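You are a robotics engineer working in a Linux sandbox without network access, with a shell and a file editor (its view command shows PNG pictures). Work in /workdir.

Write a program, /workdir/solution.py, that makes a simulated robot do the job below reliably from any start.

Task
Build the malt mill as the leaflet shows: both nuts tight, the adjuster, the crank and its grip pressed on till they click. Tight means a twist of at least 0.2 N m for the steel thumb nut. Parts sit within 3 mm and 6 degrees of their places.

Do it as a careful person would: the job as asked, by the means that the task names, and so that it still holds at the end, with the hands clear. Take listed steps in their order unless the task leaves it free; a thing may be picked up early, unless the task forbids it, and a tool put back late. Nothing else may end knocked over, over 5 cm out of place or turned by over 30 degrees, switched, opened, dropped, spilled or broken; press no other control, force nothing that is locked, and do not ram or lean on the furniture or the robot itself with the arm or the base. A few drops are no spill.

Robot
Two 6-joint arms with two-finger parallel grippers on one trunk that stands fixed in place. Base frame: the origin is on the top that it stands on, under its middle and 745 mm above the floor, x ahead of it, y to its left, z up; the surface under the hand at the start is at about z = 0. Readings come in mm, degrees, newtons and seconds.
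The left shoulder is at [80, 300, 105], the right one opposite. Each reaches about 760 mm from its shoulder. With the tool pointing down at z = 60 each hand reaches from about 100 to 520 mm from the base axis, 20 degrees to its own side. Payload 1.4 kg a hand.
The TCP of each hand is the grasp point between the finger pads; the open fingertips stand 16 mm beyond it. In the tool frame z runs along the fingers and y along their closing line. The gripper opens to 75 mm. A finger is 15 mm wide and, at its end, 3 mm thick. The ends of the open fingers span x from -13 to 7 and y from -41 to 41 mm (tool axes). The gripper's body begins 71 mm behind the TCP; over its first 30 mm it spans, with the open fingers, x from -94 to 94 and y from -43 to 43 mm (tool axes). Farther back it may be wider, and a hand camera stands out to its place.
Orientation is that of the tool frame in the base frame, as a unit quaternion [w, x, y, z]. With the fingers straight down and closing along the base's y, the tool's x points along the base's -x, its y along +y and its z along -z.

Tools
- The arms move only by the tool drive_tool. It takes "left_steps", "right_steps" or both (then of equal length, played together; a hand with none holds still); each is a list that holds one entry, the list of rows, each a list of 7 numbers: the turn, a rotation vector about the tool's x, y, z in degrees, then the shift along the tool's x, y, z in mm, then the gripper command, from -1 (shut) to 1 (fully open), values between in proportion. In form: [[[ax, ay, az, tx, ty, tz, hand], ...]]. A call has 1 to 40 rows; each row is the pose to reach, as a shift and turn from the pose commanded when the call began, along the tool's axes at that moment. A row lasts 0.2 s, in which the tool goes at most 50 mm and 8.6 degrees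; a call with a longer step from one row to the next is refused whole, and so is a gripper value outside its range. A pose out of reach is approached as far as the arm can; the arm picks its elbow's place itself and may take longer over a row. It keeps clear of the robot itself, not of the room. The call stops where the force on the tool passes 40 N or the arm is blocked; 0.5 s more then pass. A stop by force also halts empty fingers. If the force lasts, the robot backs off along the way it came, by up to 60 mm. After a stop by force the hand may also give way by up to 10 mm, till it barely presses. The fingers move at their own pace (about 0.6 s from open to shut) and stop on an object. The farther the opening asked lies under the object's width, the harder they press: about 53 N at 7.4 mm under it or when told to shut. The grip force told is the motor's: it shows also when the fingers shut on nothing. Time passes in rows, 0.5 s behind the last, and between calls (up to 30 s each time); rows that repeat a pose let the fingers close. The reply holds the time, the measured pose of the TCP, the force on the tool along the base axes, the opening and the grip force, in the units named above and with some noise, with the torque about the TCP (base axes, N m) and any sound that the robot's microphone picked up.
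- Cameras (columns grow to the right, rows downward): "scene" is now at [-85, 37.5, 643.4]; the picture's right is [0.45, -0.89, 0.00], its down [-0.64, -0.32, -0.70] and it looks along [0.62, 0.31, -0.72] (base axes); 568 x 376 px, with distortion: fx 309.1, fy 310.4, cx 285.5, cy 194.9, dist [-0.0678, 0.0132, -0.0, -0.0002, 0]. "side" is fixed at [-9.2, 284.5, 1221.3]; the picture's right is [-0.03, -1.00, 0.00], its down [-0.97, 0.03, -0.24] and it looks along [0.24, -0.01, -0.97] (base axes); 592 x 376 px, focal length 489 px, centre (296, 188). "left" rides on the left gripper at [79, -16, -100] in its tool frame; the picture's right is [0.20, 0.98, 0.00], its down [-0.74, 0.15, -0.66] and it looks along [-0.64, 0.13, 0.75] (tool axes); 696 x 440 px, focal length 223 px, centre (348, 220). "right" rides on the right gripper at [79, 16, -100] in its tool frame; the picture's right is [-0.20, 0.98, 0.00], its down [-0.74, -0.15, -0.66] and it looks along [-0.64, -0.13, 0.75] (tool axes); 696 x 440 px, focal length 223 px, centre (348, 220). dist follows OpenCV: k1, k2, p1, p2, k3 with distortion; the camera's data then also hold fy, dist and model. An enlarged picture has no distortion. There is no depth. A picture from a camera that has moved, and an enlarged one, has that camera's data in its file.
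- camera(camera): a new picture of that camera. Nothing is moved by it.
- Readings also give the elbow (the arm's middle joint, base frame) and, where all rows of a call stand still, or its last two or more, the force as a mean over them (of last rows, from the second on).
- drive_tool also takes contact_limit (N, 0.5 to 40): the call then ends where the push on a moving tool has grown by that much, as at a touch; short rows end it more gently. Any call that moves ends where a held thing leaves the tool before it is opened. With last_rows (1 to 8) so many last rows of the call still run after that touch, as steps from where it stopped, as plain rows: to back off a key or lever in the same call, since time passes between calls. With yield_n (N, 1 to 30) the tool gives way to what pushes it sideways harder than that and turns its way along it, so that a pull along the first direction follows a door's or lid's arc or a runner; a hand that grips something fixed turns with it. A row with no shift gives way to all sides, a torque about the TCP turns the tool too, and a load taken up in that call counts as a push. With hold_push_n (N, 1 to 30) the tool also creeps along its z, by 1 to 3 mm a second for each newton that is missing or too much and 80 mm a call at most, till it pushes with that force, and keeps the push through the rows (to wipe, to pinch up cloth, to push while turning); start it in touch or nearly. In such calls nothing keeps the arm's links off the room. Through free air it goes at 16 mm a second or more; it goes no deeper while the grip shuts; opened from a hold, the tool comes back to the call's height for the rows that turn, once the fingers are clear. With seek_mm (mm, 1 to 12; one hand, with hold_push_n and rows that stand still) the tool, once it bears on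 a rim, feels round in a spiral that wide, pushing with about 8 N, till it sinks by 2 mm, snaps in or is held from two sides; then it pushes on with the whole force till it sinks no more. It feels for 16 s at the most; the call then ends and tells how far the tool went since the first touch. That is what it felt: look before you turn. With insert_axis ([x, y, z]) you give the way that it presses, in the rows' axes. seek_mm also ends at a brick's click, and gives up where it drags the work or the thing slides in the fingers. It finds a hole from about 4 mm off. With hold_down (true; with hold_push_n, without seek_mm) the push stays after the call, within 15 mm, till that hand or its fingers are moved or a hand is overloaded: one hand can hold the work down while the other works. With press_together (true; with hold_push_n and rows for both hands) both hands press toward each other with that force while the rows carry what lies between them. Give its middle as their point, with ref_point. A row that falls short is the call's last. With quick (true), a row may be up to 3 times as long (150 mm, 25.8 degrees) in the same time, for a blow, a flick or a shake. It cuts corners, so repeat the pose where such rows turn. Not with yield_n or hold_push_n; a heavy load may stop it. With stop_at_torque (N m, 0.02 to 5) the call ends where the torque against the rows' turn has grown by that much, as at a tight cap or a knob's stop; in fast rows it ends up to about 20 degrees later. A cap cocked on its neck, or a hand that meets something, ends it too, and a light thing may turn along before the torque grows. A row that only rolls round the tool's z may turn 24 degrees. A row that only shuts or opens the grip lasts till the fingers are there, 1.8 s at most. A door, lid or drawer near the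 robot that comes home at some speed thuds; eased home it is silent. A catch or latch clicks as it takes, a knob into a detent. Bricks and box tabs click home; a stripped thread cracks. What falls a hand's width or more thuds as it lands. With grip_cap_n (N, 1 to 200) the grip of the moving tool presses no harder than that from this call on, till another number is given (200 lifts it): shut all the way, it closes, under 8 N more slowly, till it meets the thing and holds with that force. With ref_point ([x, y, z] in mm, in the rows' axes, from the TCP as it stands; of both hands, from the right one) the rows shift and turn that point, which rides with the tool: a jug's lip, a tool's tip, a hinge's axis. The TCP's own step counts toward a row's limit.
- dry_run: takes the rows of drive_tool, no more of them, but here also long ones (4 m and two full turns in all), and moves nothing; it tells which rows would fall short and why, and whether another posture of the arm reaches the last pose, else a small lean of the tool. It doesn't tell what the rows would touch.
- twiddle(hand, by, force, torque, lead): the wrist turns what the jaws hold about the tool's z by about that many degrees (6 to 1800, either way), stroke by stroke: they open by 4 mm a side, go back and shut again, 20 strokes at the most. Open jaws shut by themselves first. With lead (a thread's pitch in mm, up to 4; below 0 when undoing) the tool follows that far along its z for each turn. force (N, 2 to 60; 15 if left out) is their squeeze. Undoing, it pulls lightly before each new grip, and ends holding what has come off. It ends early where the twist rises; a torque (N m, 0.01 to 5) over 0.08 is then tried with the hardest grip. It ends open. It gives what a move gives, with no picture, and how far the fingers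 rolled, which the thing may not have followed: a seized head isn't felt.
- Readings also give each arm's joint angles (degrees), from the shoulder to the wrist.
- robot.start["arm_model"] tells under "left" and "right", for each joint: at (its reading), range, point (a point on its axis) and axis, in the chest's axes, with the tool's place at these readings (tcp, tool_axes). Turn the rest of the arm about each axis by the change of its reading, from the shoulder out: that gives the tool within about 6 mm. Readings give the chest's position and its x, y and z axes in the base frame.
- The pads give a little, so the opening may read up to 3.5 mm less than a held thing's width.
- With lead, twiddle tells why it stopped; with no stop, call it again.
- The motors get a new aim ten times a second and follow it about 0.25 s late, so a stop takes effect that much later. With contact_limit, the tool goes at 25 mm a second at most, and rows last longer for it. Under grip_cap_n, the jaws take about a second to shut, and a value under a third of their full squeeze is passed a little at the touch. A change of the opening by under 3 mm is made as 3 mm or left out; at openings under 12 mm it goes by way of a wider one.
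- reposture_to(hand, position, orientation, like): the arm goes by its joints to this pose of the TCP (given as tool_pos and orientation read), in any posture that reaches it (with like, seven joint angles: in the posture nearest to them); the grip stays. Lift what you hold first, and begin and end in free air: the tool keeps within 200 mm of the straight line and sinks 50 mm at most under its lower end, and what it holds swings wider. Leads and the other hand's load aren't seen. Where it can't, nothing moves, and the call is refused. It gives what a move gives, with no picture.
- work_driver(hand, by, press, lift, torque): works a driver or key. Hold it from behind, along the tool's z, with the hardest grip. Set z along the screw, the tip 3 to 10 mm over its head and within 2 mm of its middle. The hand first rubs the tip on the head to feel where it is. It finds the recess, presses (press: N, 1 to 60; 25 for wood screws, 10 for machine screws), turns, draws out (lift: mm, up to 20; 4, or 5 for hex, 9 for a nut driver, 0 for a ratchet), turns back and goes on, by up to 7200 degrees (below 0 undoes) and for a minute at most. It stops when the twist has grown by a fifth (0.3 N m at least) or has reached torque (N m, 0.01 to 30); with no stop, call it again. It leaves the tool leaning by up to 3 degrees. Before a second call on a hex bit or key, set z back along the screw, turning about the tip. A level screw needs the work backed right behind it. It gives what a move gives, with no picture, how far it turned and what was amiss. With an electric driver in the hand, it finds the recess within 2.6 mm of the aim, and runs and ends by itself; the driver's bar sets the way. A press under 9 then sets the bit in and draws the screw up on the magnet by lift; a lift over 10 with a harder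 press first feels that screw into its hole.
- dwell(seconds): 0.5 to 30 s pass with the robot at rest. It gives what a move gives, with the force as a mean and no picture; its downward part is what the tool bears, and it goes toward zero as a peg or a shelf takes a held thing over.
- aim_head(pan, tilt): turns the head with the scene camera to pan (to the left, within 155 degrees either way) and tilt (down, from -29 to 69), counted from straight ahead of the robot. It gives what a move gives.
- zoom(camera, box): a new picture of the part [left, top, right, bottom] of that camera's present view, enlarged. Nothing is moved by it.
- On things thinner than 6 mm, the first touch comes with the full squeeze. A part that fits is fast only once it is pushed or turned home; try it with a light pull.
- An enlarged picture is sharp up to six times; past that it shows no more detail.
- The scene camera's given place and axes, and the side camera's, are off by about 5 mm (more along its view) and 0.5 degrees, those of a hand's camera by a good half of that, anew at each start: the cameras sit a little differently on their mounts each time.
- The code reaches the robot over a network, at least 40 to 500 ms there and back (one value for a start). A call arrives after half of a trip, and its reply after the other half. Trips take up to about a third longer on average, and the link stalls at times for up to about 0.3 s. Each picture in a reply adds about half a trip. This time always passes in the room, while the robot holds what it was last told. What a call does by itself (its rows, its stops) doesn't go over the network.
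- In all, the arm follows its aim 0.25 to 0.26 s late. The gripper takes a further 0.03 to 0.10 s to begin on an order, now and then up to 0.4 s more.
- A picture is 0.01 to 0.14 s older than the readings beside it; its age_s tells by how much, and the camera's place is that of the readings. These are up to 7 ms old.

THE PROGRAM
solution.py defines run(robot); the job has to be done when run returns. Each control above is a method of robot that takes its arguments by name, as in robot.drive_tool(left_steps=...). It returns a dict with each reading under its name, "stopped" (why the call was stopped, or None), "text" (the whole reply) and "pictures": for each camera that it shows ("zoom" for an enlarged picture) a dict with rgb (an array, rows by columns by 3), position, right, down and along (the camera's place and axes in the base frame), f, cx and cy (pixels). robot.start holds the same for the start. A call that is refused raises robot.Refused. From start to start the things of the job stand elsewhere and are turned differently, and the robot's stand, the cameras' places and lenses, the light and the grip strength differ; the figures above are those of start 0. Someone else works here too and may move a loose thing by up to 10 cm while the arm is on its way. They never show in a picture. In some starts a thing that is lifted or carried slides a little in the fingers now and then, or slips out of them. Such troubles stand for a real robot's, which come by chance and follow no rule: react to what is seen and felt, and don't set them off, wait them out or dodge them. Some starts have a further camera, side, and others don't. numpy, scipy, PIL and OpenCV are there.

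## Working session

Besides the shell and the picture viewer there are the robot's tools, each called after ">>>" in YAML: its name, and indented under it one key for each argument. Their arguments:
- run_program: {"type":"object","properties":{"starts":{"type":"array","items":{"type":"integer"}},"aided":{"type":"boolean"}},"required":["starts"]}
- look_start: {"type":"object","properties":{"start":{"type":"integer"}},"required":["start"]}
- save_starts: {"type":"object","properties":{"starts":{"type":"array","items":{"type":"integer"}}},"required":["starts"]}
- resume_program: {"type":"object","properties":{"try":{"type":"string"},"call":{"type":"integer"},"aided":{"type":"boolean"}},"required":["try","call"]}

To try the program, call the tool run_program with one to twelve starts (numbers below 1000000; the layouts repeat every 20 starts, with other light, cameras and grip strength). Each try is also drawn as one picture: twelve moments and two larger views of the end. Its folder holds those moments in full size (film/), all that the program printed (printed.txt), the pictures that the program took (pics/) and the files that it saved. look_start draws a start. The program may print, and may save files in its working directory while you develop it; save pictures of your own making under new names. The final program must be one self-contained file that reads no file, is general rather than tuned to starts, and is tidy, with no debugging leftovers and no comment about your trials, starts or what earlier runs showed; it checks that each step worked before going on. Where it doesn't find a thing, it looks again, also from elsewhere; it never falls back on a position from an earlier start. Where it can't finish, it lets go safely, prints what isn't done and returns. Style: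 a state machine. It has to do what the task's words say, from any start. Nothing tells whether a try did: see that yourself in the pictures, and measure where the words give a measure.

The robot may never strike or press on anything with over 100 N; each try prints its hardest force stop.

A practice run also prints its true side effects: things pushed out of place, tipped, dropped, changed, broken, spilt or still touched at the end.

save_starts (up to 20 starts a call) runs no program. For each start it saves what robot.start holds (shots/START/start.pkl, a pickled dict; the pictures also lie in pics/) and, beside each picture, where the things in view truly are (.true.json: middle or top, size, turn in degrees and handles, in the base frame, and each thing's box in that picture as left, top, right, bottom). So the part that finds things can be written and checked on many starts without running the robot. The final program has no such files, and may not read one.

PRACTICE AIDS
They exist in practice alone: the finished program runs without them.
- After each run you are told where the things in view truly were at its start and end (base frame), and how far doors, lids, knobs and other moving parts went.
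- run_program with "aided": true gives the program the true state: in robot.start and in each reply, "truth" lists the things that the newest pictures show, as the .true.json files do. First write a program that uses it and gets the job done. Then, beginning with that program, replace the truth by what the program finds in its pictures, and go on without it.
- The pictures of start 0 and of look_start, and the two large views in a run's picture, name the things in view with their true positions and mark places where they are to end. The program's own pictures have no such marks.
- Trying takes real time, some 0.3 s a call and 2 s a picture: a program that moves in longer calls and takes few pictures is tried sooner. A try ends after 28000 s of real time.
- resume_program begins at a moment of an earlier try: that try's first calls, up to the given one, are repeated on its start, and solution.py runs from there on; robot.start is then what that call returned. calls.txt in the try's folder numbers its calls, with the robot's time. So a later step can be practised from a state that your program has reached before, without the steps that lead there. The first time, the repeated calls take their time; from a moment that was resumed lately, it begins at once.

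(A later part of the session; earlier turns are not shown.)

```bash
cd /workdir; cat src/k_plan.py
```

```text
# ---------------------------------------------------------------- choosing grasps

FINGER_FACE = np.array([[1, 0, 6.5], [0, 1, 16], [-0.85, 0.53, 13.9], [0, -1, 14]])  # a x + b z <= c
LIFT = 25.0
PAD_POINTS = np.array([[0, 0, 13], [-0.5, 0, 10], [-1.5, 0, 6], [-3, 0, 0]])
BLANK_PICTURE = dict(rgb=np.zeros((*PICTURE[::-1], 3), np.uint8), f=FOCAL, cx=PICTURE[0] / 2, cy=PICTURE[1] / 2)
BLANK_VIEW = View(BLANK_PICTURE, stance=None)
BLANK_VIEW.tool, BLANK_VIEW.camera = np.eye(4), CAMERA_MOUNT


@dataclass
class Grasp:
    kind: Kind
    frame: np.ndarray  # the tool in the part's frame
    width: float
    flaw: float

    @cached_property
    def doubt(self):
        """How unsure the hand's camera stays of the sideways place of the held part's lower end."""
        view, pad = BLANK_VIEW.moved(self.frame), apply(self.frame, PAD_POINTS[1])
        view.opening = self.width
        points, _, normals = view.outline(self.kind.shape, np.eye(4), 2.5)
        slopes = pixel_slopes(view, points, normals, pad) * view.mm_per_pixel(pad)
        evidence = slopes.T @ slopes * 133 / max(len(points), 12)
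        spread = np.linalg.inv(evidence + np.linalg.inv(spread_along(self.frame, [2, 5, 2, 3, 1, 3])))
        lever = np.c_[np.radians(np.cross(np.eye(3), -pad)).T, np.eye(3)][:2]
        return np.sqrt(np.trace(lever @ spread @ lever.T))


@cache
def grasps_of(kind):
    """The grasps that hold a part, each with a figure for how poorly."""
    grasps = []
    for band in kind.bands:
        heights = np.linspace(band.low + 2, band.high - 2, int(np.sqrt(band.high - band.low)) + 2)
        height, tilt, point, side = grid(heights, np.arange(-180, 180, 10), range(len(PAD_POINTS)),
                                         [0] if kind.is_round else [0, 180])
        frames = turn(2, side) @ shift(np.outer(height, UP)) @ turn(1, 180 + tilt) @ shift(-PAD_POINTS[point])
        along = np.arange(band.low + 0.25, band.high, 0.5)
        on_finger = apply(inverse(frames), np.outer(along, UP))[..., ::2]
        touch = np.all(on_finger @ FINGER_FACE[:, :2].T < FINGER_FACE[:, 2], -1)
        chord = touch.sum(1) / 2 + 0.1
        lever = length(apply(band.frame, np.outer(touch @ along / (2 * chord), UP)) - kind.centre)
        wrench = kind.weight * lever / chord / 3
        flaws = 25 / chord + wrench + 0.15 * np.maximum(PAD_POINTS[point, 2] - 6, 0)
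        frames, finger = band.frame @ frames, FINGER_BALLS + [0, band.width / 2 + 0.5, 0, 0]
        balls = np.r_[finger, finger * [1, -1, 1, 1], HAND_BALLS + [0, 0, 0, 3], [[*CAMERA_MOUNT[:3, 3], 32]]]
        free = np.all(kind.shape.distance(apply(frames, balls[:, :3])) > balls[:, 3], 1)
        usable = np.flatnonzero(free & (chord > 4.5) & (wrench < 7))
        grasps += [Grasp(kind, frames[i], band.width, flaws[i]) for i in usable]
    return grasps


@dataclass(eq=False)
class Spot:
    """Where a part is taken or left: poses that are all as good, its way up from there, and how hard it is pressed.

    So that the wrist reaches that high, the part may lean about an axis: a little on the spot, more higher up.
    """
    frames: np.ndarray
    rise: float
    push: float = 0.0
    leans: tuple = (0, 0)
    axis: np.ndarray = field(default_factory=UP.copy)
    sways: bool = False  # whether it has to stay in sight beside the held part

    def lift(self, height):
        """The move that takes the part this far up its way."""
        origin, lean = self.frames[0, :3, 3], np.interp(height, (20, 31), self.leans)
        return from_twist(np.r_[lean * self.axis, origin + height * UP]) @ shift(-origin)


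def alike(thing, step=12):
    """The poses in which a part is the same as in its own."""
    kind, frames = thing.kind, thing.frame[None]
    if kind.reversible:
        frames = np.concatenate([frames, frames @ shift(kind.centre) @ turn(0, 180) @ shift(np.negative(kind.centre))])
    turns = spins(step if kind.is_round else 180 if kind is PLATE else 360)
    return (frames[:, None] @ turns).reshape(-1, 4, 4)


def backing_way(tools):
    """The way in which open fingers leave a part: between upwards and backwards, but not sideways."""
    across = tools[..., :3, 1]
    return unit(unit(UP - across * across[..., 2:]) - tools[..., :3, 2])


def strain(calibration, tools, push=0.0):
    """The posture for each pose of the tool, and how awkward it is; infinite where the joints do not get there."""
    joints = calibration.solve(tools)
    room = joint_room(joints - calibration.errors[0])
    if push:
        room[room > 0] = np.minimum(room[room > 0], joint_room(calibration.command(joints[room > 0], Load(push * UP))))
    return joints, np.where(room > 2, 12 / np.maximum(room, 2), np.inf)


def hardships(room, spot, grasps, others, slack):
    """For each grasp, how hard it is at its best on the spot, and the part's pose for that."""
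    def tightness(joints, *slacks):
        """A figure for how little room the hand has, with the fingers this far off the part; infinite without any."""
        gaps = np.full(costs.shape, FAR)
        for width, slack in itertools.product(set(widths), slacks):
            rows, columns = np.nonzero(np.isfinite(costs) & (widths == width)[:, None])
            for first in range(0, len(rows), 500):
                some = rows[first:first + 500], columns[first:first + 500]
                gaps[some] = np.minimum(gaps[some], room.gaps(joints[some], width + 2 * slack, things=others).min(1))
            costs[gaps <= 0.8] = np.inf
        return 10 / (np.abs(gaps) + 1)

    upright = spot.frames[None] @ np.array([grasp.frame for grasp in grasps])[:, None]
    tools, heights = spot.lift(0) @ upright, np.linspace(spot.rise, 20, max(round(spot.rise / 18), 1))
    stages = [tools, shift(25 * backing_way(tools)) @ tools]
    stages += [spot.lift(height) @ upright for height in [*heights, *[8] * (spot.push > 0)]]
    postures, costs = zip(*[strain(room.calibration, stage, spot.push * (stage is tools)) for stage in stages])
    costs, widths = np.max(costs, 0), np.array([grasp.width for grasp in grasps])
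    costs[apply(tools, HAND_BALLS[::4, :3])[..., 2].min(-1) < 12] = np.inf
    there = np.maximum(tightness(postures[0], slack, -0.5), tightness(postures[1], slack))
    above = np.max([tightness(joints, -0.5) for joints in postures[2:]], 0)
    costs += there + above if spot.push else np.maximum(there, above)
    for row in np.flatnonzero(np.isfinite(costs).any(1) & (spot.push > 0)):
        hides_seat = (grasps[row].frame[:3, :3] @ DEEP)[2] < -0.93
        costs[row] += 10 * max(grasps[row].doubt - 0.8, 0) ** 2 + 12 * hides_seat * spot.sways
    if spot.push > 15:  # a hard push wants the fingers on the part's axis, and the camera looking down at its seat
        costs += 0.3 * length(np.array([grasp.frame[:2, 3] for grasp in grasps]))[:, None]
        costs += 20 * np.maximum(tools[..., 2, :3] @ DEEP + 0.1, 0)
    costs += room.aversion(tools)
    return costs.min(1), spot.frames[costs.argmin(1)]


@dataclass
class Plan:
    """How a part is moved: the grasp, how wide the fingers open, its poses before and after, and its way up."""
    cost: float
    grasp: Grasp
    opening: float
    source: np.ndarray
    target: np.ndarray
    spot: Spot
    rise: float = LIFT


def free_place(room, bench, part):
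    """The place on the mat with most room around it, well within the arm's reach."""
    x, y = grid(np.arange(-100, 81, 20), np.arange(-300, 301, 20))
    places = apply(bench.frame, np.c_[x, y, np.full(len(x), MAT_TOP)])
    spaces = [thing.distance(places + 5 * UP) for thing in room.things if thing not in (part, bench)]
    fixtures = apply(bench.frame, [*STANDS, CRANK_REST, (100, 0, MAT_TOP)])
    spaces += [length(places - fixture) - 30 for fixture in fixtures]
    worth = np.minimum(np.min(spaces, 0), 130) - 0.3 * np.abs(length((places - ARM_FOOT)[:, :2]) - 330)
    return places[worth.argmax()]


def stages_of(room, bench, part):
    """The spots on the mat where a part may be put down."""
    place, kind = free_place(room, bench, part), part.kind
    return [Spot(alike(Thing(kind, shift(place + UP) @ turn(2, yaw) @ kind.resting(turns)), 90), LIFT)
            for turns in kind.stages for yaw in range(0, 360, 30)]


def anywhere(room, bench, part):
    """All spots on the mat as one."""
    return Spot(np.concatenate([spot.frames for spot in stages_of(room, bench, part)]), LIFT)


def anyhow(room, bench, part):
    """Spots over the mat for a part that keeps its present lean, from touching it to a little above."""
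    low = shift([*-part.middle()[:2], -part.skin()[:, 2].min()]) @ part.frame
    return [Spot(shift(free_place(room, bench, part) + height * UP) @ spins(15) @ low, LIFT) for height in (1, 12, 24)]


def plan_move(room, bench, part, goal, rise=LIFT):
    """The first move on a part's easiest way to its goal, which may lead over the mat to grasp it anew, or None."""
    kind, others = part.kind, room.without(part)
    grasps, plans = grasps_of(kind), []
    flaws = np.array([grasp.flaw for grasp in grasps])
    spots = [Spot(alike(part), rise), goal] + stages_of(room, bench, part)
    for slack in (5, 2.5):
        table = []
        for count in (2, len(spots)):
            table += [hardships(room, spot, grasps, others, slack) for spot in spots[len(table):count]]
            costs = np.array([cost for cost, _ in table])
            moves = costs[:, None] + costs[None] + flaws + 10 / slack
            totals, before = dijkstra(moves.min(-1) + 5 + 2 * kind.weight, indices=1, return_predecessors=True)
            if np.isfinite(totals[0]):
                best, after = moves[0, before[0]].argmin(), before[0]
                plans.append(Plan(totals[0], grasps[best], grasps[best].width + 2 * slack, table[0][1][best],
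                                  table[after][1][best], spots[after], rise))
                if totals[0] - 2 * kind.weight < (25 if count == 2 else 55):
                    return plans[-1]
    return min(plans, key=lambda plan: plan.cost, default=None)


def plan_hold(room, part, push):
    """How a part is best held where it is, to press on it."""
    spot, grasps = Spot(alike(part), 5, push), grasps_of(part.kind)
    costs, frames = hardships(room, spot, grasps, room.without(part), 5)
    best = np.argmin(costs + [grasp.flaw for grasp in grasps])
    if not np.isfinite(costs[best]):
        raise Trouble(f"no way to hold the {part.kind.name}")
    return Plan(costs[best], grasps[best], grasps[best].width + 10, frames[best], frames[best], spot)


def goals_of(step, frame):
    """The spots where the hand may leave the part of a step, whose seat is at the frame; the best first."""
    seat = Thing(step.kind, frame @ shift(step.drop * UP))
    across = unit(np.cross(seat.middle() - ARM_FOOT, UP))
    rise, sways = step.entry - step.drop + 5, step.loose_host in ROLLERS
    return [Spot(alike(seat), rise, step.push, leans, across, sways) for leans in step.leans]


STROKE_OPENING, FINGERTIP = 33.0, np.array([0, 0, 16.0])


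def plan_strokes(room, nut, seat):
    """The grasp with which a nut can be turned farthest on its way down, and the first and last angle of that."""
    others, options = room.without(nut), []
    turns = turn(2, np.arange(0, -360, -5))
    for grasp in grasps_of(NUT):
        if grasp.frame[2, 2] < -0.5 and grasp.flaw < 4:
            free = np.ones(len(turns), bool)
            for height in (0, 8):
                joints, costs = strain(room.calibration, seat @ shift(height * UP) @ turns @ grasp.frame)
                free &= costs < 3
                if free.any():
                    free[free] = room.gaps(joints[free], STROKE_OPENING, things=others).min(1) > 3
            reaches = [np.argmin(np.roll(free, -first)) for first in range(len(free))]
            first, reach = -5.0 * np.argmax(reaches), 5.0 * (max(reaches) - 1)
            options.append((reach - 15 * grasp.flaw + room.random.normal(0, 3), grasp, first, first - reach))
    _, grasp, first, last = max(options, key=lambda option: option[0])
    if first - last < 30:
        raise Trouble("no room to turn the nut")
    return grasp, first, last


def plan_poke(room, points):
    """The pose of the tool in which the shut fingertips press best from above on one of the points."""
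    point, yaw, tilt = grid(range(len(points)), np.arange(0, 360, 10), np.arange(-60, 61, 5))
    tools = shift(points[point]) @ turn(2, yaw) @ turn(1, 180 + tilt) @ shift(-FINGERTIP)
    joints, costs = strain(room.calibration, shift(15 * UP) @ tools)
    costs += strain(room.calibration, tools, CLICK_PUSH)[1] + 0.05 * np.abs(tilt)
    usable = np.flatnonzero(np.isfinite(costs))
    gaps = room.gaps(joints[usable], SHUT).min(1)
    if not np.any(gaps > 1):
        raise Trouble("no way to press on the part")
    return tools[usable[np.argmin(costs[usable] + 30 / np.maximum(gaps, 0.1))]]


def plan_drag(room, part):
    """How the shut fingertips take a part within the hand's grasp: the tool's first pose, its way, and its push down.

    They sweep a small part along from behind if they get there, as it would tip over; else they press on its top.
    """
    others, skin, options = room.without(part), part.skin(), []
    behind, yaw, tilt, roll = grid((0, 21, 26, 31) if part.kind.is_small else [0], np.arange(0, 360, 15),
                                   np.arange(-40, 41, 10), np.arange(-40, 41, 10))
    heights = np.where(behind, skin[:, 2].min() + 7, skin[:, 2].max())
    centred = (shift(np.outer(heights, UP) + [*part.middle()[:2], 0]) @ turn(2, yaw) @ turn(1, 180 + tilt)
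               @ turn(0, roll) @ shift(-FINGERTIP))
    fingers = np.r_[FINGER_BALLS, FINGER_BALLS * [1, -1, 1, 1]]
    for way in apply(spins(15), [[60, 0, 0], [95, 0, 0]]).reshape(-1, 3) if np.ptp(skin[:, 2]) < 40 else []:
        tools, moves = shift(-np.outer(behind, unit(way))) @ centred, shift(np.linspace(0, way, 6))
        passes = [Thing(part.kind, shift(3 * UP) @ move @ part.frame) for move in moves[1:]]
        if passes[-1].middle()[0] < ARM_FOOT[0] or min(thing.gap(others) for thing in passes) < 1:
            continue
        clear = np.all(part.distance(apply(tools, fingers[:, :3])) > fingers[:, 3] + 2, 1)
        costs = np.where(behind, np.where(clear, 0.1 * behind, np.inf), 20) + room.aversion(tools)
        costs += 0.03 * (np.abs(tilt) + np.abs(roll) + length(way))
        for move in moves:
            joints, strains = strain(room.calibration, move @ tools)
            usable = np.isfinite(costs + strains)
            gaps = room.gaps(joints[usable], SHUT, things=others).min(1, initial=FAR)
            costs[~usable] = np.inf
            costs[usable] += np.where(gaps > 2.5, strains[usable] + 10 / np.maximum(gaps, 2.5), np.inf)
        if np.isfinite(costs.min()):
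            end, best = Spot(alike(Thing(part.kind, moves[-1] @ part.frame)), LIFT), costs.argmin()
            ease = hardships(room, end, grasps_of(part.kind), others, 5)[0].min()
            options.append((costs[best] + 3 * ease, tools[best], way, 0 if behind[best] else 6 + part.kind.weight))
    cost, *drag = min(options, key=lambda option: option[0], default=[np.inf])
    if not np.isfinite(cost):
        raise Trouble(f"no way to draw the {part.kind.name} into the open")
    return drag
```

```bash
cd /workdir; cat src/m_builder.py
```

```text
# ---------------------------------------------------------------- the job

WORKPLACES = (340, 310, 30), (340, 160, 30), (340, 460, 30), (220, 310, 30)
UNKNOWN_HEIGHT = 170.0  # no loose part stands higher
PATIENCE = 8  # how often one step may go wrong


class State(Enum):
    CALIBRATE = auto()
    SURVEY = auto()
    INSPECT = auto()
    GRASP = auto()
    DRAG = auto()
    PUT_DOWN = auto()
    INSERT = auto()
    SEAT = auto()
    CHECK = auto()
    SCREW = auto()
    PRESS = auto()
    RECOVER = auto()
    REGAIN = auto()
    PARK = auto()
    DONE = auto()


@dataclass
class Progress:
    """How far the present step has got."""
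    part: Thing = None
    plan: Plan = None
    placed: bool = False
    fast: bool = False
    efforts: int = 0
    failures: int = 0
    surveys: int = 0
    lost_at: np.ndarray = None


class Builder:
    """The state machine: each state is a method that does its work and returns the next state."""

    def __init__(self, robot):
        self.room = Room()
        self.arm = Arm(robot, self.room)
        self.hand = Hand(self.arm)
        self.state, self.done, self.now = State.CALIBRATE, 0, Progress()
        self.mill = self.bench = None

    @property
    def step(self):
        return LEAFLET[self.done]

    @property
    def loose(self):
        return [thing for thing in self.room.things if thing.kind in PARTS and thing not in self.mill.parts]

    @property
    def missing(self):
        """The kinds of the parts that are still needed and whose places are not known."""
        needed, known = Counter(step.kind for step in LEAFLET[self.done:]), Counter(part.kind for part in self.loose)
        return list((needed - known).elements())

    def arrange(self, loose):
        """Sets up the room with these loose parts in it."""
        fixed = [self.mill.base, self.bench] + surroundings(self.bench.frame, loose) + TRUNK
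        self.room.things = fixed + self.mill.parts + loose

    def advance(self):
        try:
            self.state = getattr(self, self.state.name.lower())()
        except Exception as trouble:
            log("TROUBLE", self.done, self.state.name, repr(trouble), "" if isinstance(trouble, Trouble) else traceback.format_exc())
            self.now.failures += 1
            self.state = State.RECOVER if self.now.failures <= PATIENCE else State.PARK
            print(f"step {self.done + 1}: {trouble}")

    def calibrate(self):
        """Finds the mill's base and learns from pictures of it where the hand truly is."""
        arm, room, hand = self.arm, self.room, self.hand
        unknown = [block((100, -250, 0), (700, 950, UNKNOWN_HEIGHT)), block((580, -450, 0), (780, 1050, 600))]
        room.things = unknown + TRUNK
        arm.reset()
        if not self.now.failures:
            arm.glide(np.linspace(arm.target, arm.target + [0, -13, -7, -2, 0, 0], 10), np.full(10, 20.0), jaws=SHUT)
        for place in np.array(WORKPLACES, float):
            view = hand.look_from(patch(place, 200), (380, 430), (0, 12))
            base = spot_base(view, place)
            if base is not None:
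                break
        else:
            raise Trouble("the base is not to be seen")
        sightings = [(view.stance, inverse(view.camera) @ base)]
        room.calibration, base = calibrate(sightings)
        arm.target = arm.joints
        outline = np.r_[np.stack(grid((-112, 0, 112), (-68, 68), [-20]), 1),
                        np.stack(grid((-75, 75), (-15, 15), [128]), 1)]
        postures, chosen = viewpoints(room, apply(base, outline), (240, 330), (0, 45), SHUT)[0], [arm.target]
        postures = postures[postures[:, 1] > -36]
        for _ in range(11):
            chosen.append(postures[np.min([length((postures - c) * [1, 1, 1, 1, 1, 0.6]) for c in chosen], 0).argmax()])
        del chosen[0]
        while chosen:
            arm.travel(chosen.pop(effort(np.array(chosen), arm.target).argmin()))
            view = hand.look(apply(base, outline))
            fit = sight_base(view, base, 36 if len(sightings) < 5 else 9)
            if fit.support > 0.45:
                sightings.append((view.stance, inverse(view.camera) @ fit.frame))
                room.calibration, base = calibrate(sightings)
                arm.target = arm.joints
        log("cal", np.array([sighting_miss(s, room.calibration, base) for s in sightings]), room.calibration.errors[0])
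        sightings = [sighting for sighting in sightings if sighting_miss(sighting, room.calibration, base) < 5]
        if len(sightings) < 9:
            raise Trouble("the base was not seen well enough")
        room.calibration, base = calibrate(sightings)
        arm.target = arm.joints
        self.mill, self.bench = Mill(Thing(BASE, base)), Thing(BENCH, base @ BENCH_FROM_BASE)
        self.arrange([])
        return State.SURVEY

    def survey(self):
        """Looks for the missing parts, around the place where one was lost or else everywhere."""
        room, bench, now, near, spent = self.room, self.bench, self.now, self.now.lost_at, []
        if near is None:
            places = np.array([apply(bench.frame, (x, y, 20)) for row, y in enumerate(np.linspace(-370, 420, 6))
                               for x in (-195, -35, 120)[::(-1) ** row]])
            places += room.random.normal(0, [20, 20, 0]) * bool(now.surveys)
            area, floors = bench.frame[:3, 3] + [[-330, -490, 0], [250, 530, 0]], (0, MAT_TOP, 26)
        else:
            places = apply(spins(72), [70, 0, 0]) + [*near[:2], 20]
            outward = (places - ARM_FOOT) * [1, 1, 0]  # the hand cannot look down right beside the arm's foot
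            places += unit(outward) * np.maximum(130 - length(outward), 0)[:, None]
            area, floors = near + [[-190], [190]], (0, MAT_TOP, 28, 42, 144)
        self.arm.set_jaws(SHUT)
        views = [self.hand.look_from(patch(place, 125), (290, 350), (0, 10), above=UNKNOWN_HEIGHT + 20)
                 for place in places]
        if near is None:
            spread = [0.01, 0.01, 0.5, 3, 3, 0.01]
            bench.frame = refine(BENCH.shape, bench.frame, views, spread, (4, 2.5, 1.5, 1, 0.6)).frame
            now.surveys += 1
            self.arrange(self.loose if self.missing and now.surveys % 4 else [])
        now.part = now.lost_at = None
        LOG.get("views", lambda *a: 0)(views)
        for patience in (3, 8, 24):
            if self.missing:
                finds = find_parts(self.missing, Sweep(views, *area, room.things, floors), spent, patience)
                self.arrange(self.loose + [find.thing for find in finds])
                log("found", [(find.thing.kind.name, round(find.score, 2), find.thing.middle().round().tolist()) for find in finds].__repr__())
                doubtful = [find.thing for find in finds if find.score < 0.95 or not find.thing.kind.is_small]
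                spent += [part for part in doubtful if not self.confirm(part, UNKNOWN_HEIGHT)]
        log("missing", [kind.name for kind in self.missing].__repr__())
        urgent = self.step.kind in self.missing or self.missing and not self.done
        if urgent and (near is not None or now.surveys % 3):
            return State.SURVEY
        if all(part.kind is not self.step.kind for part in self.loose):
            raise Trouble(f"no {self.step.kind.name} is to be found")
        return State.INSPECT

    def confirm(self, part, above=0.0):
        """Corrects a part and those near it by a close look, or forgets it; says if it is there."""
        find, wide = self.hand.study(part, above)
        kind = find.thing.kind
        there = find.score > (0.6 if kind.is_small else 0.55)
        if there:
            part.frame = find.thing.frame
            rivals = [other for other in self.loose if other.kind is kind and kind is not part.kind]
            for rival in rivals:
                rival.kind = part.kind
            if rivals or kind in self.missing:
                part.kind = kind
        for other in self.loose:
            views = [wide.among(self.room.things, other)]
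            if other is not part and other.is_near(part, 45) and views[0].shows(other.skin()).mean() > 0.8:
                find = home_in(other, views, self.room.without(other))
                log("near", other.kind.name, find.score, offset_from(find.thing.frame, other.frame))
                other.frame = find.thing.frame if find.score > 0.6 else other.frame
        self.arrange([other for other in self.loose if there or other is not part])
        return there

    def inspect(self):
        """Picks a part for the present step and takes a close look at it."""
        now, parts = self.now, [part for part in self.loose if part.kind is self.step.kind]
        if now.part not in self.loose:
            if not parts:
                return State.SURVEY
            now.part = max(parts, key=lambda part: part.frame[2, 2])
        kind = now.part.kind
        if not self.confirm(now.part):
            now.lost_at = now.part.middle()
            raise Trouble(f"the {kind.name} is gone from its place")
        if now.part.kind is not kind:
            now.part = None
            raise Trouble(f"this is not the {kind.name}")
        return State.GRASP

    def grasp(self):
        """Takes the part for the mill, or for the mat if it must be grasped anew or only lies in the way."""
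        now, part, room = self.now, self.now.part, self.room
        rise = self.rise_of(part)
        if self.step.kind is CRANK:
            self.mill.set_swing(0.0)
        goals = goals_of(self.step, self.mill.seat(self.step)) if part.kind is self.step.kind else []
        plans = (plan_move(room, self.bench, part, spot, rise) for spot in goals or [anywhere(room, self.bench, part)])
        now.plan = next(filter(None, plans), None)
        if not now.plan and now.failures % 2 == 0 and (part.kind.is_small or now.failures):
            return State.DRAG
        if not now.plan:
            others = [other for other in self.loose if other.is_near(part, 40) or other.kind is part.kind]
            now.part = room.random.choice([other for other in others if other is not part] or [part])
            raise Trouble(f"no way to grasp the {part.kind.name}")
        log("PLAN", self.done, part.kind.name, now.plan.cost, now.plan.grasp.width, now.plan.opening, describe(now.plan.source @ now.plan.grasp.frame), describe(now.plan.target @ now.plan.grasp.frame), now.plan.spot in goals, now.plan.spot.leans)
        self.hand.take(part, now.plan)
        return State.INSERT if now.plan.spot in goals else State.PUT_DOWN

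    def height_on_seat(self, part):
        """How far a part lies above the seat of the present step; None if it is not on its way onto that."""
        offset = apply(inverse(self.mill.seat(self.step)), part.middle()) - part.kind.middle
        engaged = part.kind is self.step.kind and length(offset[:2]) < 6 and -7 < offset[2] < self.step.entry + 1
        return offset[2] if engaged else None

    def rise_of(self, part):
        """How far a part has to be lifted to come free, which is farther where it is caught over its seat."""
        height = self.height_on_seat(part)
        return LIFT if height is None else max(self.step.entry + 5 - height, LIFT)

    def drag(self):
        """Draws a part that cannot be grasped into the open, and looks how far it has come along."""
        part, source = self.now.part, self.now.part.middle()
        self.hand.drag(part)
        state = self.take_up_again(part)
        if self.confirm(part):
            return state
        self.now.lost_at = (source + part.middle()) / 2
        return State.SURVEY

    def put_down(self):
        part = self.now.part = self.hand.put_down(self.now.plan)
        self.hand.back_off()
        return self.take_up_again(part)

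    def take_up_again(self, part):
        """Goes on with a part that has been moved, or with another if it only lay in the way."""
        self.now.part, self.now.efforts = part if part.kind is self.step.kind else None, self.now.efforts + 1
        if self.now.efforts > 6:
            raise Trouble(f"the {part.kind.name} does not get into a grasp that fits")
        return State.INSPECT

    def insert(self):
        now, step, clicks = self.now, self.step, self.arm.clicks
        now.plan = self.hand.bring(now.plan, step.entry + 4 - step.drop)
        self.hand.insert(self.mill, step, now.plan)
        now.placed, now.efforts, now.fast = True, 0, step.clicks and self.arm.clicks > clicks
        return State.SEAT

    def seat(self):
        """Presses the held part home and lets go of it."""
        now, step, hand, clicks = self.now, self.step, self.hand, self.arm.clicks
        if not now.fast:
            hand.press(step.push, self.room.held.frame[:3, 3], step.slack)
            now.fast = step.clicks and self.arm.clicks > clicks
        if not now.fast and (hand.carried().frame - self.mill.seat(step))[2, 3] < -9:
            now.placed = False
            raise Trouble(f"the {step.kind.name} meets no seat")
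        if step.kind is GRIP:
            hand.straighten(self.mill)
        now.part = hand.release(now.plan.opening)
        hand.back_off()
        return State.CHECK

    def check(self):
        """Looks whether the part sits in its place, and goes on to the next step only if it does."""
        now, step, mill, swing = self.now, self.step, self.mill, self.mill.swing
        least_support = 0.22 if now.fast else 0.3
        if step.kind in (CRANK, GRIP) and self.hand.sight_crank(mill):
            least_support = 0.15 if step.kind is CRANK else least_support
        elif step.kind is GRIP:
            raise Trouble("the crank is not to be seen on its shaft")
        if now.placed:
            now.part.frame = mill.swung(now.part.frame, mill.swing - swing)
        found = self.hand.gauge(mill, step, least_support)
        if now.fast and not found:
            raise Trouble(f"the {step.kind.name} is not to be seen in its place")
        seat = mill.seat(step)
        self.arrange([part for part in self.loose if part is not now.part] + [found] * bool(found))
        now.part, now.placed = found, bool(found)
        if not found:
            now.lost_at = seat[:3, 3]
            return State.SURVEY
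        height, askew = (found.frame - seat)[2, 3], abs(mill.swing) * (step.kind is GRIP)
        if step.kind is GRIP and height < step.slack:
            found.frame = seat @ shift(height * UP)
        unfastened = (step.clicks or step.kind is NUT) and not now.fast
        amiss = height > (2 if now.fast else 1) * SEATED
        if (unfastened and step.kind is NUT or now.efforts < 2 and (unfastened or amiss)
                or now.efforts < 4 and askew > STRAIGHT):
            now.efforts += 1
            return State.SCREW if step.kind is NUT else State.PRESS
        if height > (1 if unfastened else 2) * SEATED:
            now.placed, now.efforts = now.fast, 0
            raise Trouble(f"the {step.kind.name} does not go down")
        if askew > 1.5 * STRAIGHT:
            now.efforts = 0
            raise Trouble("the crank does not stay in line")
        found.frame = seat
        mill.parts.append(found)
        log("DONE", self.done, step.kind.name, height, self.arm.reply["time_s"])
        self.done, self.now, self.room.dislike = self.done + 1, Progress(), np.zeros((3, 3))
        return State.INSPECT if self.done < len(LEAFLET) else State.PARK

    def screw(self):
        self.hand.screw(self.mill, self.step, self.now.part)
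        self.now.fast = True
        self.hand.back_off()
        return State.CHECK

    def press(self):
        """Presses once more on a part that is not home: with the fingertips, or, as the grip sways, holding it."""
        now, step, clicks = self.now, self.step, self.arm.clicks
        if step.kind is GRIP:
            now.plan = plan_hold(self.room, now.part, step.push)
            self.hand.clasp(now.part, now.plan)
            return State.SEAT
        self.hand.poke(now.part, CLICK_PUSH if step.clicks else 15, (now.part.frame - self.mill.seat(step))[2, 3])
        now.fast |= step.clicks and self.arm.clicks > clicks
        return State.CHECK

    def recover(self):
        """Frees the hand after something went wrong: a held part is left on its seat or put on the mat."""
        now, arm, room, hand = self.now, self.arm, self.room, self.hand
        if not self.mill:
            return State.CALIBRATE
        arm.load, room.dislike = hand.weight(), room.random.normal(0, 2, (3, 3))
        arm.target, arm.bias = arm.joints, np.zeros(6)
        if room.held:
            part = hand.carried()
            height = self.height_on_seat(part)
            on_seat = now.placed or height is not None and height < self.step.entry
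            if not hand.is_holding():
                room.held, now.part, now.placed, now.lost_at = None, part, on_seat, None if on_seat else part.middle()
                room.things += [part] * int(on_seat)
            elif on_seat:
                now.part, now.placed = hand.release(hand.grasp.width + 5), True
            else:
                hand.back_off()
                spots = [anywhere(room, self.bench, part)] + anyhow(room, self.bench, part)
                now.part = hand.put_down(hand.plan_for(spots))
        elif arm.jaws == SHUT and arm.width > 3:
            arm.set_jaws(min(arm.width + 7, OPEN), Load())
        arm.play([arm.target], Load())
        hand.back_off()
        return State.REGAIN

    def regain(self):
        """Makes sure of the mill's place and takes up the step again."""
        now, mill, hand = self.now, self.mill, self.hand
        mill.search(hand.look_from(patch(mill.base.frame[:3, 3], 200), (360, 420), (10, 35), above=UNKNOWN_HEIGHT))
        if self.step.kind is GRIP and not now.placed and not hand.sight_crank(mill):
            raise Trouble("the crank is not to be seen on its shaft")
        mill.locate([hand.look_from(mill.whole().surround(10), (230, 300), (25, 50))])
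        if now.placed or self.step.kind in self.missing and now.failures % 4 == 0:
            return State.CHECK
        return State.SURVEY if now.lost_at is not None or now.failures % 3 == 0 else State.INSPECT

    def park(self):
        """Lets go of what is still held, takes the hand well clear and says what is not done."""
        arm, room, hand = self.arm, self.room, self.hand
        with suppress(Exception):
            arm.reset()
            if room.held:
                arm.slide(shift(hand.carried().dropped(room.things).middle() - hand.carried().middle()) @ arm.tool, 5)
        with suppress(Exception):
            if room.held or arm.jaws == SHUT and arm.width > 3:
                room.held = None
                arm.set_jaws(min(arm.width + 8, OPEN), Load())
            if self.mill:
                hand.back_off()
                hand.look_from(self.mill.whole().surround(40), (330, 400), (10, 45), above=250)
        undone = [step.kind.name for step in LEAFLET[self.done:]]
        print("Not done: " + ", ".join(undone) if undone else "The mill is built.")
        return State.DONE


def run(robot):
    builder = Builder(robot)
    while builder.state is not State.DONE:
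        builder.advance()
```

```bash
cd /workdir; cat src/g_room.py
```

```text
# ---------------------------------------------------------------- keeping clear of things

def finger_balls():
    """Balls (x, y, z, radius) that fill a finger whose inner face is y = 0."""
    balls = []
    for z in (14.5, 10, 5, -1, -8, -16, -25, -35, -47, -60):
        radius = np.interp(-z, [-14.5, 0, 20, 35, 50], [1.5, 2.8, 5, 8, 13])
        back = np.interp(-z, [-16, 0, 20, 35, 60], [-6, -18, -32, -55, -95]) + radius
        count = int((7.5 - radius - back) / max(4.5, 1.5 * radius)) + 2
        balls += [(x, radius, z, radius) for x in np.linspace(back, 7.5 - radius, count)]
    return np.array(balls)


FINGER_BALLS = finger_balls()
HAND_BALLS = np.array(
    [(x, y, -81, 13) for x in np.linspace(-86, -2, 6) for y in np.linspace(-34, 34, 5)]
    + [(-44, 0, -105, 35), (-44, 0, -130, 35), (-86, 0, -103, 24), (-44, 0, -166, 46), (87, -17, -110, 22)]
    + [(*point, 12) for point in np.linspace((-5, -2, -127), (70, -15, -109), 6)])
WRIST_BALLS = np.array([(50, 0, -74, 36), (73, 0, -74, 38), (45, 0, -30, 36)])
FOREARM_BALLS = np.array([(245, 0, 60, 50), (195, 0, 60, 40), (145, 0, 60, 40), (95, 0, 60, 40), (0, 0, 0, 55)])
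FAR = 40.0


def balls_around(shape):
    """Balls (x, y, z, radius) that roughly fill a shape."""
    balls = []
    for solid in shape.solids:
        radius = max(solid.half[0] if solid.is_round else solid.half.min(), 4)
        spans = np.maximum(solid.half - radius / 2, 0) * [not solid.is_round, not solid.is_round, 1]
        offsets = np.stack(grid(*[np.linspace(-span, span, int(2 * span / max(radius, 12)) + 1 + (span > 4))
                                  if span > 4 else [0] for span in spans]), 1)
        balls += [(*point, 1.15 * radius) for point in solid.centre + offsets]
    return np.array(balls)


def box_distance(points, centre, half):
    return length(np.maximum(np.abs(points - centre) - half, 0))


class Room:
    """The things that the arm and what it holds must keep clear of."""

    def __init__(self):
        self.calibration, self.things, self.held = Calibration(), [], None
        self.random = np.random.default_rng(0)
        self.shyness = 0.0  # how much farther the hand is kept from the arm since the robot has stopped there
        self.dislike = np.zeros((3, 3))  # weighs the tool's axes at random, so that a failed plan is not made again

    def without(self, part):
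        return [thing for thing in self.things if thing is not part]

    def aversion(self, tools):
        return np.maximum(np.sum(tools[..., :3, :3] * self.dislike, (-1, -2)), 0)

    def balls(self, joints, opening, held):
        """The centres of the balls around the hand, its load and the forearm in each posture, and their radii."""
        shoulder, elbow, knuckle, _, tool = [self.calibration.foot @ frame for frame in link_frames(joints)]
        finger = FINGER_BALLS + [0, opening / 2, 0, 0]
        hand = [finger, finger * [1, -1, 1, 1], HAND_BALLS]
        if held:
            load = balls_around(held.kind.shape)
            hand.append(np.c_[apply(held.frame, load[:, :3]), load[:, 3]])
        hand = np.concatenate(hand)
        links = (tool, hand), (knuckle, WRIST_BALLS), (elbow, FOREARM_BALLS)
        centres = np.concatenate([apply(frame, balls[:, :3]) for frame, balls in links], 1)
        return centres, np.concatenate([balls[:, 3] for _, balls in links]), shoulder

    def own_gap(self, joints, opening, held):
        """The least gap between the hand and the arm's foot, shoulder and upper link, for each posture."""
        centres, radii, shoulder = self.balls(joints, opening, held)
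        centres, radii = centres[:, :-len(FOREARM_BALLS)], radii[:-len(FOREARM_BALLS)]
        radii[:2 * len(FINGER_BALLS)] += 5
        fixed, local = apply(inverse(self.calibration.foot), centres), apply(inverse(shoulder), centres)
        gaps = (box_distance(fixed, ARM_FOOT * [1, 1, 0], (22, 88, 47)) - 13,
                length(apply(turn(2, joints[:, 0]), fixed - ARM_FOOT) - [14, 0, -2]) - 50,
                box_distance(local, (4.5, 0, UPPER_ARM), (0, 10, UPPER_ARM - 20)) - 27)
        return (np.min(gaps, 0) - radii).min(1) - self.shyness

    def gaps(self, joints, opening, held=None, things=None):
        """The least gap to the table, to the arm itself and to each thing, for each posture.

        The robot keeps clear of itself by its readings, so the gap counts both as it is and as it is read.
        """
        centres, radii, _ = self.balls(joints, opening, held)
        gaps, folded = [(centres[..., 2] - radii).min(1), np.full(len(joints), FAR)], joints[:, 2] > 100
        if folded.any():
            read = self.calibration.command(joints[folded], Load())
            gaps[1][folded] = np.minimum(self.own_gap(joints[folded], opening, held) + 4,
                                         self.own_gap(read, opening, None))
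        lowest, highest = (centres - radii[:, None]).min(1) - FAR, (centres + radii[:, None]).max(1) + FAR
        for thing in self.things if things is None else things:
            corners, gap = thing.corners(), np.full(len(joints), FAR)
            near = np.all((lowest < corners.max(0)) & (highest > corners.min(0)), 1)
            if near.any():
                gap[near] = (thing.kind.shape.distance(apply(inverse(thing.frame), centres[near])) - radii).min(1)
            gaps.append(gap)
        return np.minimum(np.stack(gaps, 1), FAR)

    def clearance(self, joints, opening):
        return self.gaps(joints, opening, self.held).min(1)

    def way_out(self, tool, opening):
        """The postures along the best straight way from a tight pose of the tool into free space."""
        ways = [UP] + list(unit(apply(spins(45), [1, 0, 1]))) + list(unit(apply(spins(45), [1, 0, 0.2])))
        if not self.held:
            ways = [backing_way(tool), -tool[:3, 2]] + [unit(way - tool[:3, 1] * (way @ tool[:3, 1])) for way in ways]
        options, steps = [], np.arange(0, 121, 4.0)
        for rank, way in enumerate(ways):
            path = self.calibration.solve(shift(np.outer(steps, way)) @ tool)
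            path = path[:max(np.argmin(np.r_[joint_room(path - self.calibration.errors[0]), -1] > 0), 1)]
            gaps = self.gaps(path, opening, self.held)
            closer = np.cumsum(np.maximum(np.minimum(gaps[0], 3) - gaps, 0).sum(1))
            costs = 5 * closer + 2 * np.maximum(14 - gaps.min(1), 0) + 0.1 * np.abs(steps[:len(path)] - 32)
            options.append((costs.min() + min(rank, 2), path[:costs.argmin() + 1]))
        path = min(options, key=lambda option: option[0])[1]
        return np.concatenate([path[:1], path])

    def route(self, start, goal, opening):
        """A fine chain of postures from start to goal, and the clearance along it."""
        nodes, legs = np.array([start, goal]), {}
        ends = self.clearance(nodes, opening)

        def tightest(a, b):
            if (a, b) not in legs:
                path = np.linspace(nodes[a], nodes[b], int(spans[a, b] / 9) + 2)
                gaps = self.clearance(path, opening)
                excused = (ends - 1 + 0.15 * length(landmarks(path)[:, None] - marks[None, :2]).max(-1)).min(1)
                legs[a, b] = path, gaps, gaps[gaps < excused].min(initial=FAR)
            return legs[a, b][2]

        for attempt, margin in enumerate((10, 10, 9, 7, 6, 5, 4, 4)):
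            marks = landmarks(nodes)
            spans = length(marks[:, None] - marks[None]).max(-1) + 25
            for _ in range(100):
                costs = spans * (1 + spans / 300 * (attempt > 1))
                for (a, b), (_, _, gap) in legs.items():
                    costs[a, b] = np.inf if gap < margin else spans[a, b]
                before = dijkstra(costs, indices=0, return_predecessors=True)[1]
                if before[1] < 0:
                    break
                chain = [1]
                while chain[0]:
                    chain.insert(0, before[chain[0]])
                pairs = list(zip(chain, chain[1:]))
                if all(tightest(a, b) >= margin for a, b in pairs):
                    return [np.concatenate([legs[pair][index] for pair in pairs]) for index in (0, 1)]
            nodes = np.concatenate([nodes, self.waypoints(start, goal, opening, 1 + attempt / 2)] + [
                self.climb(end, opening) for end, gap in zip(nodes, ends) if attempt % 2 and gap < 25])
        raise Trouble("no free way for the arm")

    def waypoints(self, start, goal, opening, width):
        """Free postures above and around the straight way."""
        share = np.clip(self.random.uniform(-0.6, 1.6, (60, 1)), 0, 1)
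        raised = self.random.uniform(0, 1, (60, 1)) * [0, -22, -14, 8, 0, 0] * width ** 0.5
        scatter = self.random.normal(0, 1, (60, 6)) * [3, 3, 4, 8, 6, 8] * width
        joints = np.clip(start + share * (goal - start) + raised + scatter, WORK_MIN + 5, WORK_MAX - 5)
        return joints[self.clearance(joints, opening) > 15][:16]

    def climb(self, joints, opening):
        """Postures that lead from a tight one up into free space."""
        chain = [joints]
        for _ in range(15):
            steps = self.random.normal([0, -0.7, -0.5, 0.3, 0, 0], [0.5, 1, 1, 1.5, 1.5, 1.5], (40, 6))
            tries = np.clip(chain[-1] + steps, WORK_MIN + 4, WORK_MAX - 4)
            worth = np.minimum(self.clearance(tries, opening), 25) + 0.3 * forward(tries)[:, 2, 3]
            chain.append(tries[worth.argmax()])
        return chain[3::3]


def landmarks(joints):
    """Points that tell how far the hand moves between postures."""
    return apply(forward(joints), [[0, 0, 40], [87, -17, -110], [-95, 0, -80], [-44, 0, -200]])
```

```bash
cd /workdir; ls runs/041_start912/ runs/041_start912/states | head -60; grep -n -i "drag\|sweep\|TROUBLE" runs/041_start*/log.txt | cut -c1-260 | head -60; grep -n "def drag" -A45 src/l_hand.py; free -g; nproc
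```

```text
runs/041_start912/:
calls.txt
film
film.png
log.txt
ov
pics
printed.txt
solution.py
states
still.txt
survey1.pkl
survey2.pkl
survey3.pkl
survey4.pkl

runs/041_start912/states:
104.pkl
109.pkl
122.pkl
133.pkl
138.pkl
152.pkl
168.pkl
173.pkl
187.pkl
203.pkl
208.pkl
210.pkl
214.pkl
219.pkl
221.pkl
225.pkl
230.pkl
246.pkl
258.pkl
26.pkl
264.pkl
267.pkl
runs/041_start1012/log.txt:24:STATE DRAG t=248 cpu=20 @110
runs/041_start1012/log.txt:26:drag [ 0. 60. 0.] 0 [ -0. -31.  -1.1] [111.5 333.9  9. ] tilt39/165 z20 [-1.1 -0.7 -0.7] [ 0.5 -0.2 0. ] @117
runs/041_start1012/log.txt:27:dragged [-1.3 -4.1 0.5] [ 0. -0.4 2. ] @118
runs/041_start1032/log.txt:24:STATE DRAG t=232 cpu=20 @109
runs/041_start1032/log.txt:26:TROUBLE 0 DRAG Trouble('the bush is not where it was')  @113
runs/041_start1032/log.txt:33:TROUBLE 0 INSPECT Trouble('the bush is gone from its place')  @124
runs/041_start1032/log.txt:44:STATE DRAG t=350 cpu=19 @146
runs/041_start1032/log.txt:45:drag [ 0. 60. 0.] 0 [ 0. -31.  -1.1] [104.6 364.1  9.5] tilt31/-90 z22 [ 0.  0.3 -0.1] [0.6 0.4 1. ] @152
runs/041_start1032/log.txt:46:dragged [-0.7 -6.2 1.8] [-0.1 -1.  1.1] @153
runs/041_start1052/log.txt:23:STATE DRAG t=270 cpu=20 @106
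runs/041_start1052/log.txt:25:drag [ 0. 60. 0.] 0 [ -0. -31.  -1.1] [111.9 334.5  8.3] tilt39/165 z19 [0.2 0.4 0.4] [-1.  0.4 -0.3] @112
runs/041_start1052/log.txt:26:dragged [-1.2 -5.1 2.6] [-0.8 -0.7 1.4] @113
runs/041_start1072/log.txt:22:STATE DRAG t=228 cpu=20 @106
runs/041_start1072/log.txt:24:drag [ 0. 60. 0.] 0 [ 0. -31.  -1.2] [112.1 334.2  8.8] tilt39/165 z19 [ 0.2 0.2 -0.5] [0.8 0.4 0.2] @113
runs/041_start1072/log.txt:25:dragged [-0.4 -5.4 2.6] [-0.1 -0.3 0.7] @114
runs/041_start1072/log.txt:30:STATE DRAG t=299 cpu=19 @126
runs/041_start1072/log.txt:31:drag [-15.5 58.  0. ] 0 [ 6.7 -25.1 -1.1] [113.6 380.1  8.7] tilt19/-90 z22 [1. 0.6 0.7] [ 0.7 -0.4 0.7] @132
runs/041_start1072/log.txt:32:dragged [-2.5 -3.9 0.5] [ 1.2 -1.8 0.5] @133
runs/041_start1092/log.txt:25:STATE DRAG t=229 cpu=20 @109
runs/041_start1092/log.txt:27:drag [ 0. 60. 0.] 0 [ 0. -31.  -1.1] [111.8 334.4  9.1] tilt39/165 z20 [0.5 0.2 0.6] [-0.7 -0.2 0.1] @114
runs/041_start1092/log.txt:28:dragged [-0.8 -4.6 3.2] [-0.2 -1.2 -0.2] @115
runs/041_start1092/log.txt:33:STATE DRAG t=296 cpu=19 @127
runs/041_start1092/log.txt:34:drag [-15.5 58.  0. ] 0 [ 6.7 -25.1 -1. ] [111.3 379.  8.6] tilt19/-90 z22 [ 0. -0.2 -0.9] [ 0.2 -1.4 0.5] @133
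runs/041_start1092/log.txt:35:dragged [-2. -5.3 1.6] [0.2 0. 1.4] @134
runs/041_start1112/log.txt:24:STATE DRAG t=289 cpu=20 @112
runs/041_start1112/log.txt:26:drag [ 0. 60. 0.] 0 [ 0. -31.  -1.1] [111.5 334.  9. ] tilt39/165 z20 [ 0.6 -0.9 1. ] [ 0. -0.5 0.8] @118
runs/041_start1112/log.txt:27:dragged [-1. -6.1 3.4] [-0.6 -0.7 0.3] @119
runs/041_start1112/log.txt:32:STATE DRAG t=368 cpu=19 @131
runs/041_start1112/log.txt:33:drag [-15.5 58.  0. ] 0 [ 6.7 -25.1 -1.1] [111.6 377.8  7.7] tilt19/-90 z21 [ 0.9 -0.5 0.7] [0.1 0.3 0.4] @137
runs/041_start1112/log.txt:34:dragged [-1.9 -4.6 1.7] [ 0.2 -0.9 1.5] @138
runs/041_start1132/log.txt:23:STATE DRAG t=226 cpu=21 @107
runs/041_start1132/log.txt:25:TROUBLE 0 DRAG Trouble('the bush is not where it was')  @112
runs/041_start1132/log.txt:32:TROUBLE 0 INSPECT Trouble('the bush is gone from its place')  @123
runs/041_start912/log.txt:25:STATE DRAG t=238 cpu=20 @109
runs/041_start912/log.txt:27:drag [ 0. 60. 0.] 6.10 [0. 0. 8.2] [111.5 333.9  8.3] tilt22/-105 z31 [1.4 0.7 2.1] [0. 1. 7.1] @114
runs/041_start912/log.txt:28:dragged [ 8.4  9.3 -10.6] [ 0.3 -1. -0.3] @115
runs/041_start912/log.txt:36:STATE DRAG t=331 cpu=19 @138
runs/041_start912/log.txt:38:drag [-24.6 91.8  0. ] 6.10 [ 0.  0. 12.8] [115.3 342.7  9.6] tilt22/-90 z37 [ 1. -0.5 0.2] [-0.4 0.7 6.5] @144
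runs/041_start912/log.txt:39:dragged [ 8.5 5.7 -9.7] [ 0. -0.8 0.5] @145
runs/041_start912/log.txt:48:STATE DRAG t=439 cpu=18 @173
runs/041_start912/log.txt:49:drag [ 0. 95. 0.] 0 [ 0. -31.  -3.1] [106.8 344.9  9.4] tilt27/-105 z20 [ 1.1 0.8 -0.1] [-0.4 -0.4 1.3] @179
runs/041_start912/log.txt:50:dragged [ 2.4 -1.6 -0.6] [ 0.1 -1.6 -0.4] @180
runs/041_start912/log.txt:59:STATE DRAG t=551 cpu=20 @208
runs/041_start912/log.txt:60:TROUBLE 0 DRAG Trouble('no way to draw the bush into the open')  @208
runs/041_start912/log.txt:68:TROUBLE 0 GRASP Trouble('no way to grasp the bush')  @219
440:    def drag(self, part):
441-        """Draws a low part into the open with the shut fingertips."""
442-        arm, (tool, way, push), source = self.arm, plan_drag(self.room, part), part.frame
443-        self.come_in(shift(8 * UP) @ tool, SHUT)
444-        arm.settle(FINGERTIP)
445-        self.sight(part, source)
446-        tool = shift(apply(part.frame - source, part.kind.middle)) @ tool
447-        arm.slide(tool, 3)
448-        arm.play([arm.target] * 4, Load(push * UP, FINGERTIP))
449-        log("drag", way, push, apply(tool, FINGERTIP) - part.middle(), part.middle(), describe(tool), arm.lag(FINGERTIP), arm.reply["left_wrist_force"])
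450-        arm.slide(shift(way) @ tool, 5)
451-        log("dragged", arm.lag(FINGERTIP), arm.reply["left_wrist_force"])
452-        part.frame = shift(way + arm.lag(FINGERTIP) * [1, 1, 0]) @ source
453-        arm.slide(shift(6 * UP) @ arm.tool, 3, load=Load())
454-        self.back_off()
455-
456-    def release(self, opening):
457-        """Lets go of the held part, first only just, so that it comes to rest; returns the part."""
458-        arm, part = self.arm, self.carried()
459-        arm.target, arm.bias = arm.joints, np.zeros(6)
460-        self.room.held = None
461-        self.room.things.append(part)
462-        arm.play([arm.target] * 8, Load(), min(self.grasp.width + 2.5, opening))
463-        arm.set_jaws(opening)
464-        return part
465-
466-    def put_down(self, plan):
467-        """Sets the held part on the mat and returns it."""
468-        plan = self.bring(plan, 3)
469-        self.arm.slide(shift(-2 * UP) @ plan.target @ inverse(self.room.held.frame), 2)
470-        log("down", self.arm.lag(), self.arm.push)
471-        return self.release(plan.opening)
472-
473-    def gauge(self, mill, step, least_support):
474-        """Looks at a seat from one side, or from more if in doubt; returns the part as it is there, or None."""
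475-        part, views, swings = Thing(step.kind, mill.seat(step)), [], step.kind in (CRANK, GRIP)
476-        found = None
477-        for _ in range(3):
478-            pair = [self.look_from(np.r_[around(part.middle(), 55), part.corners()], (150, 220), (45, 70), views),
479-                    self.look(np.r_[part.surround(8), part.surround(8) + 12 * UP])]
480-            bare = [view.behind([part]) for view in pair]
481-            fix = mill.offset(bare)[0] if views or swings else mill.locate(bare)
482-            part.frame = seat = mill.seat(step)
483-            views += [view.moved(inverse(fix)).behind([mill.base] + mill.parts) for view in pair]
484-            guesses = seat @ turn(1, np.arange(-1, 7.0)) if step.kind is CRANK else displaced(seat, 1.5, 1.5)
485-            groups = np.array_split(raised(guesses, np.arange(-2, min(step.entry, 44), 0.5)), 5)
               total        used        free      shared  buff/cache   available
Mem:               3           0           3           0           0           3
Swap:              0           0           0
2
```

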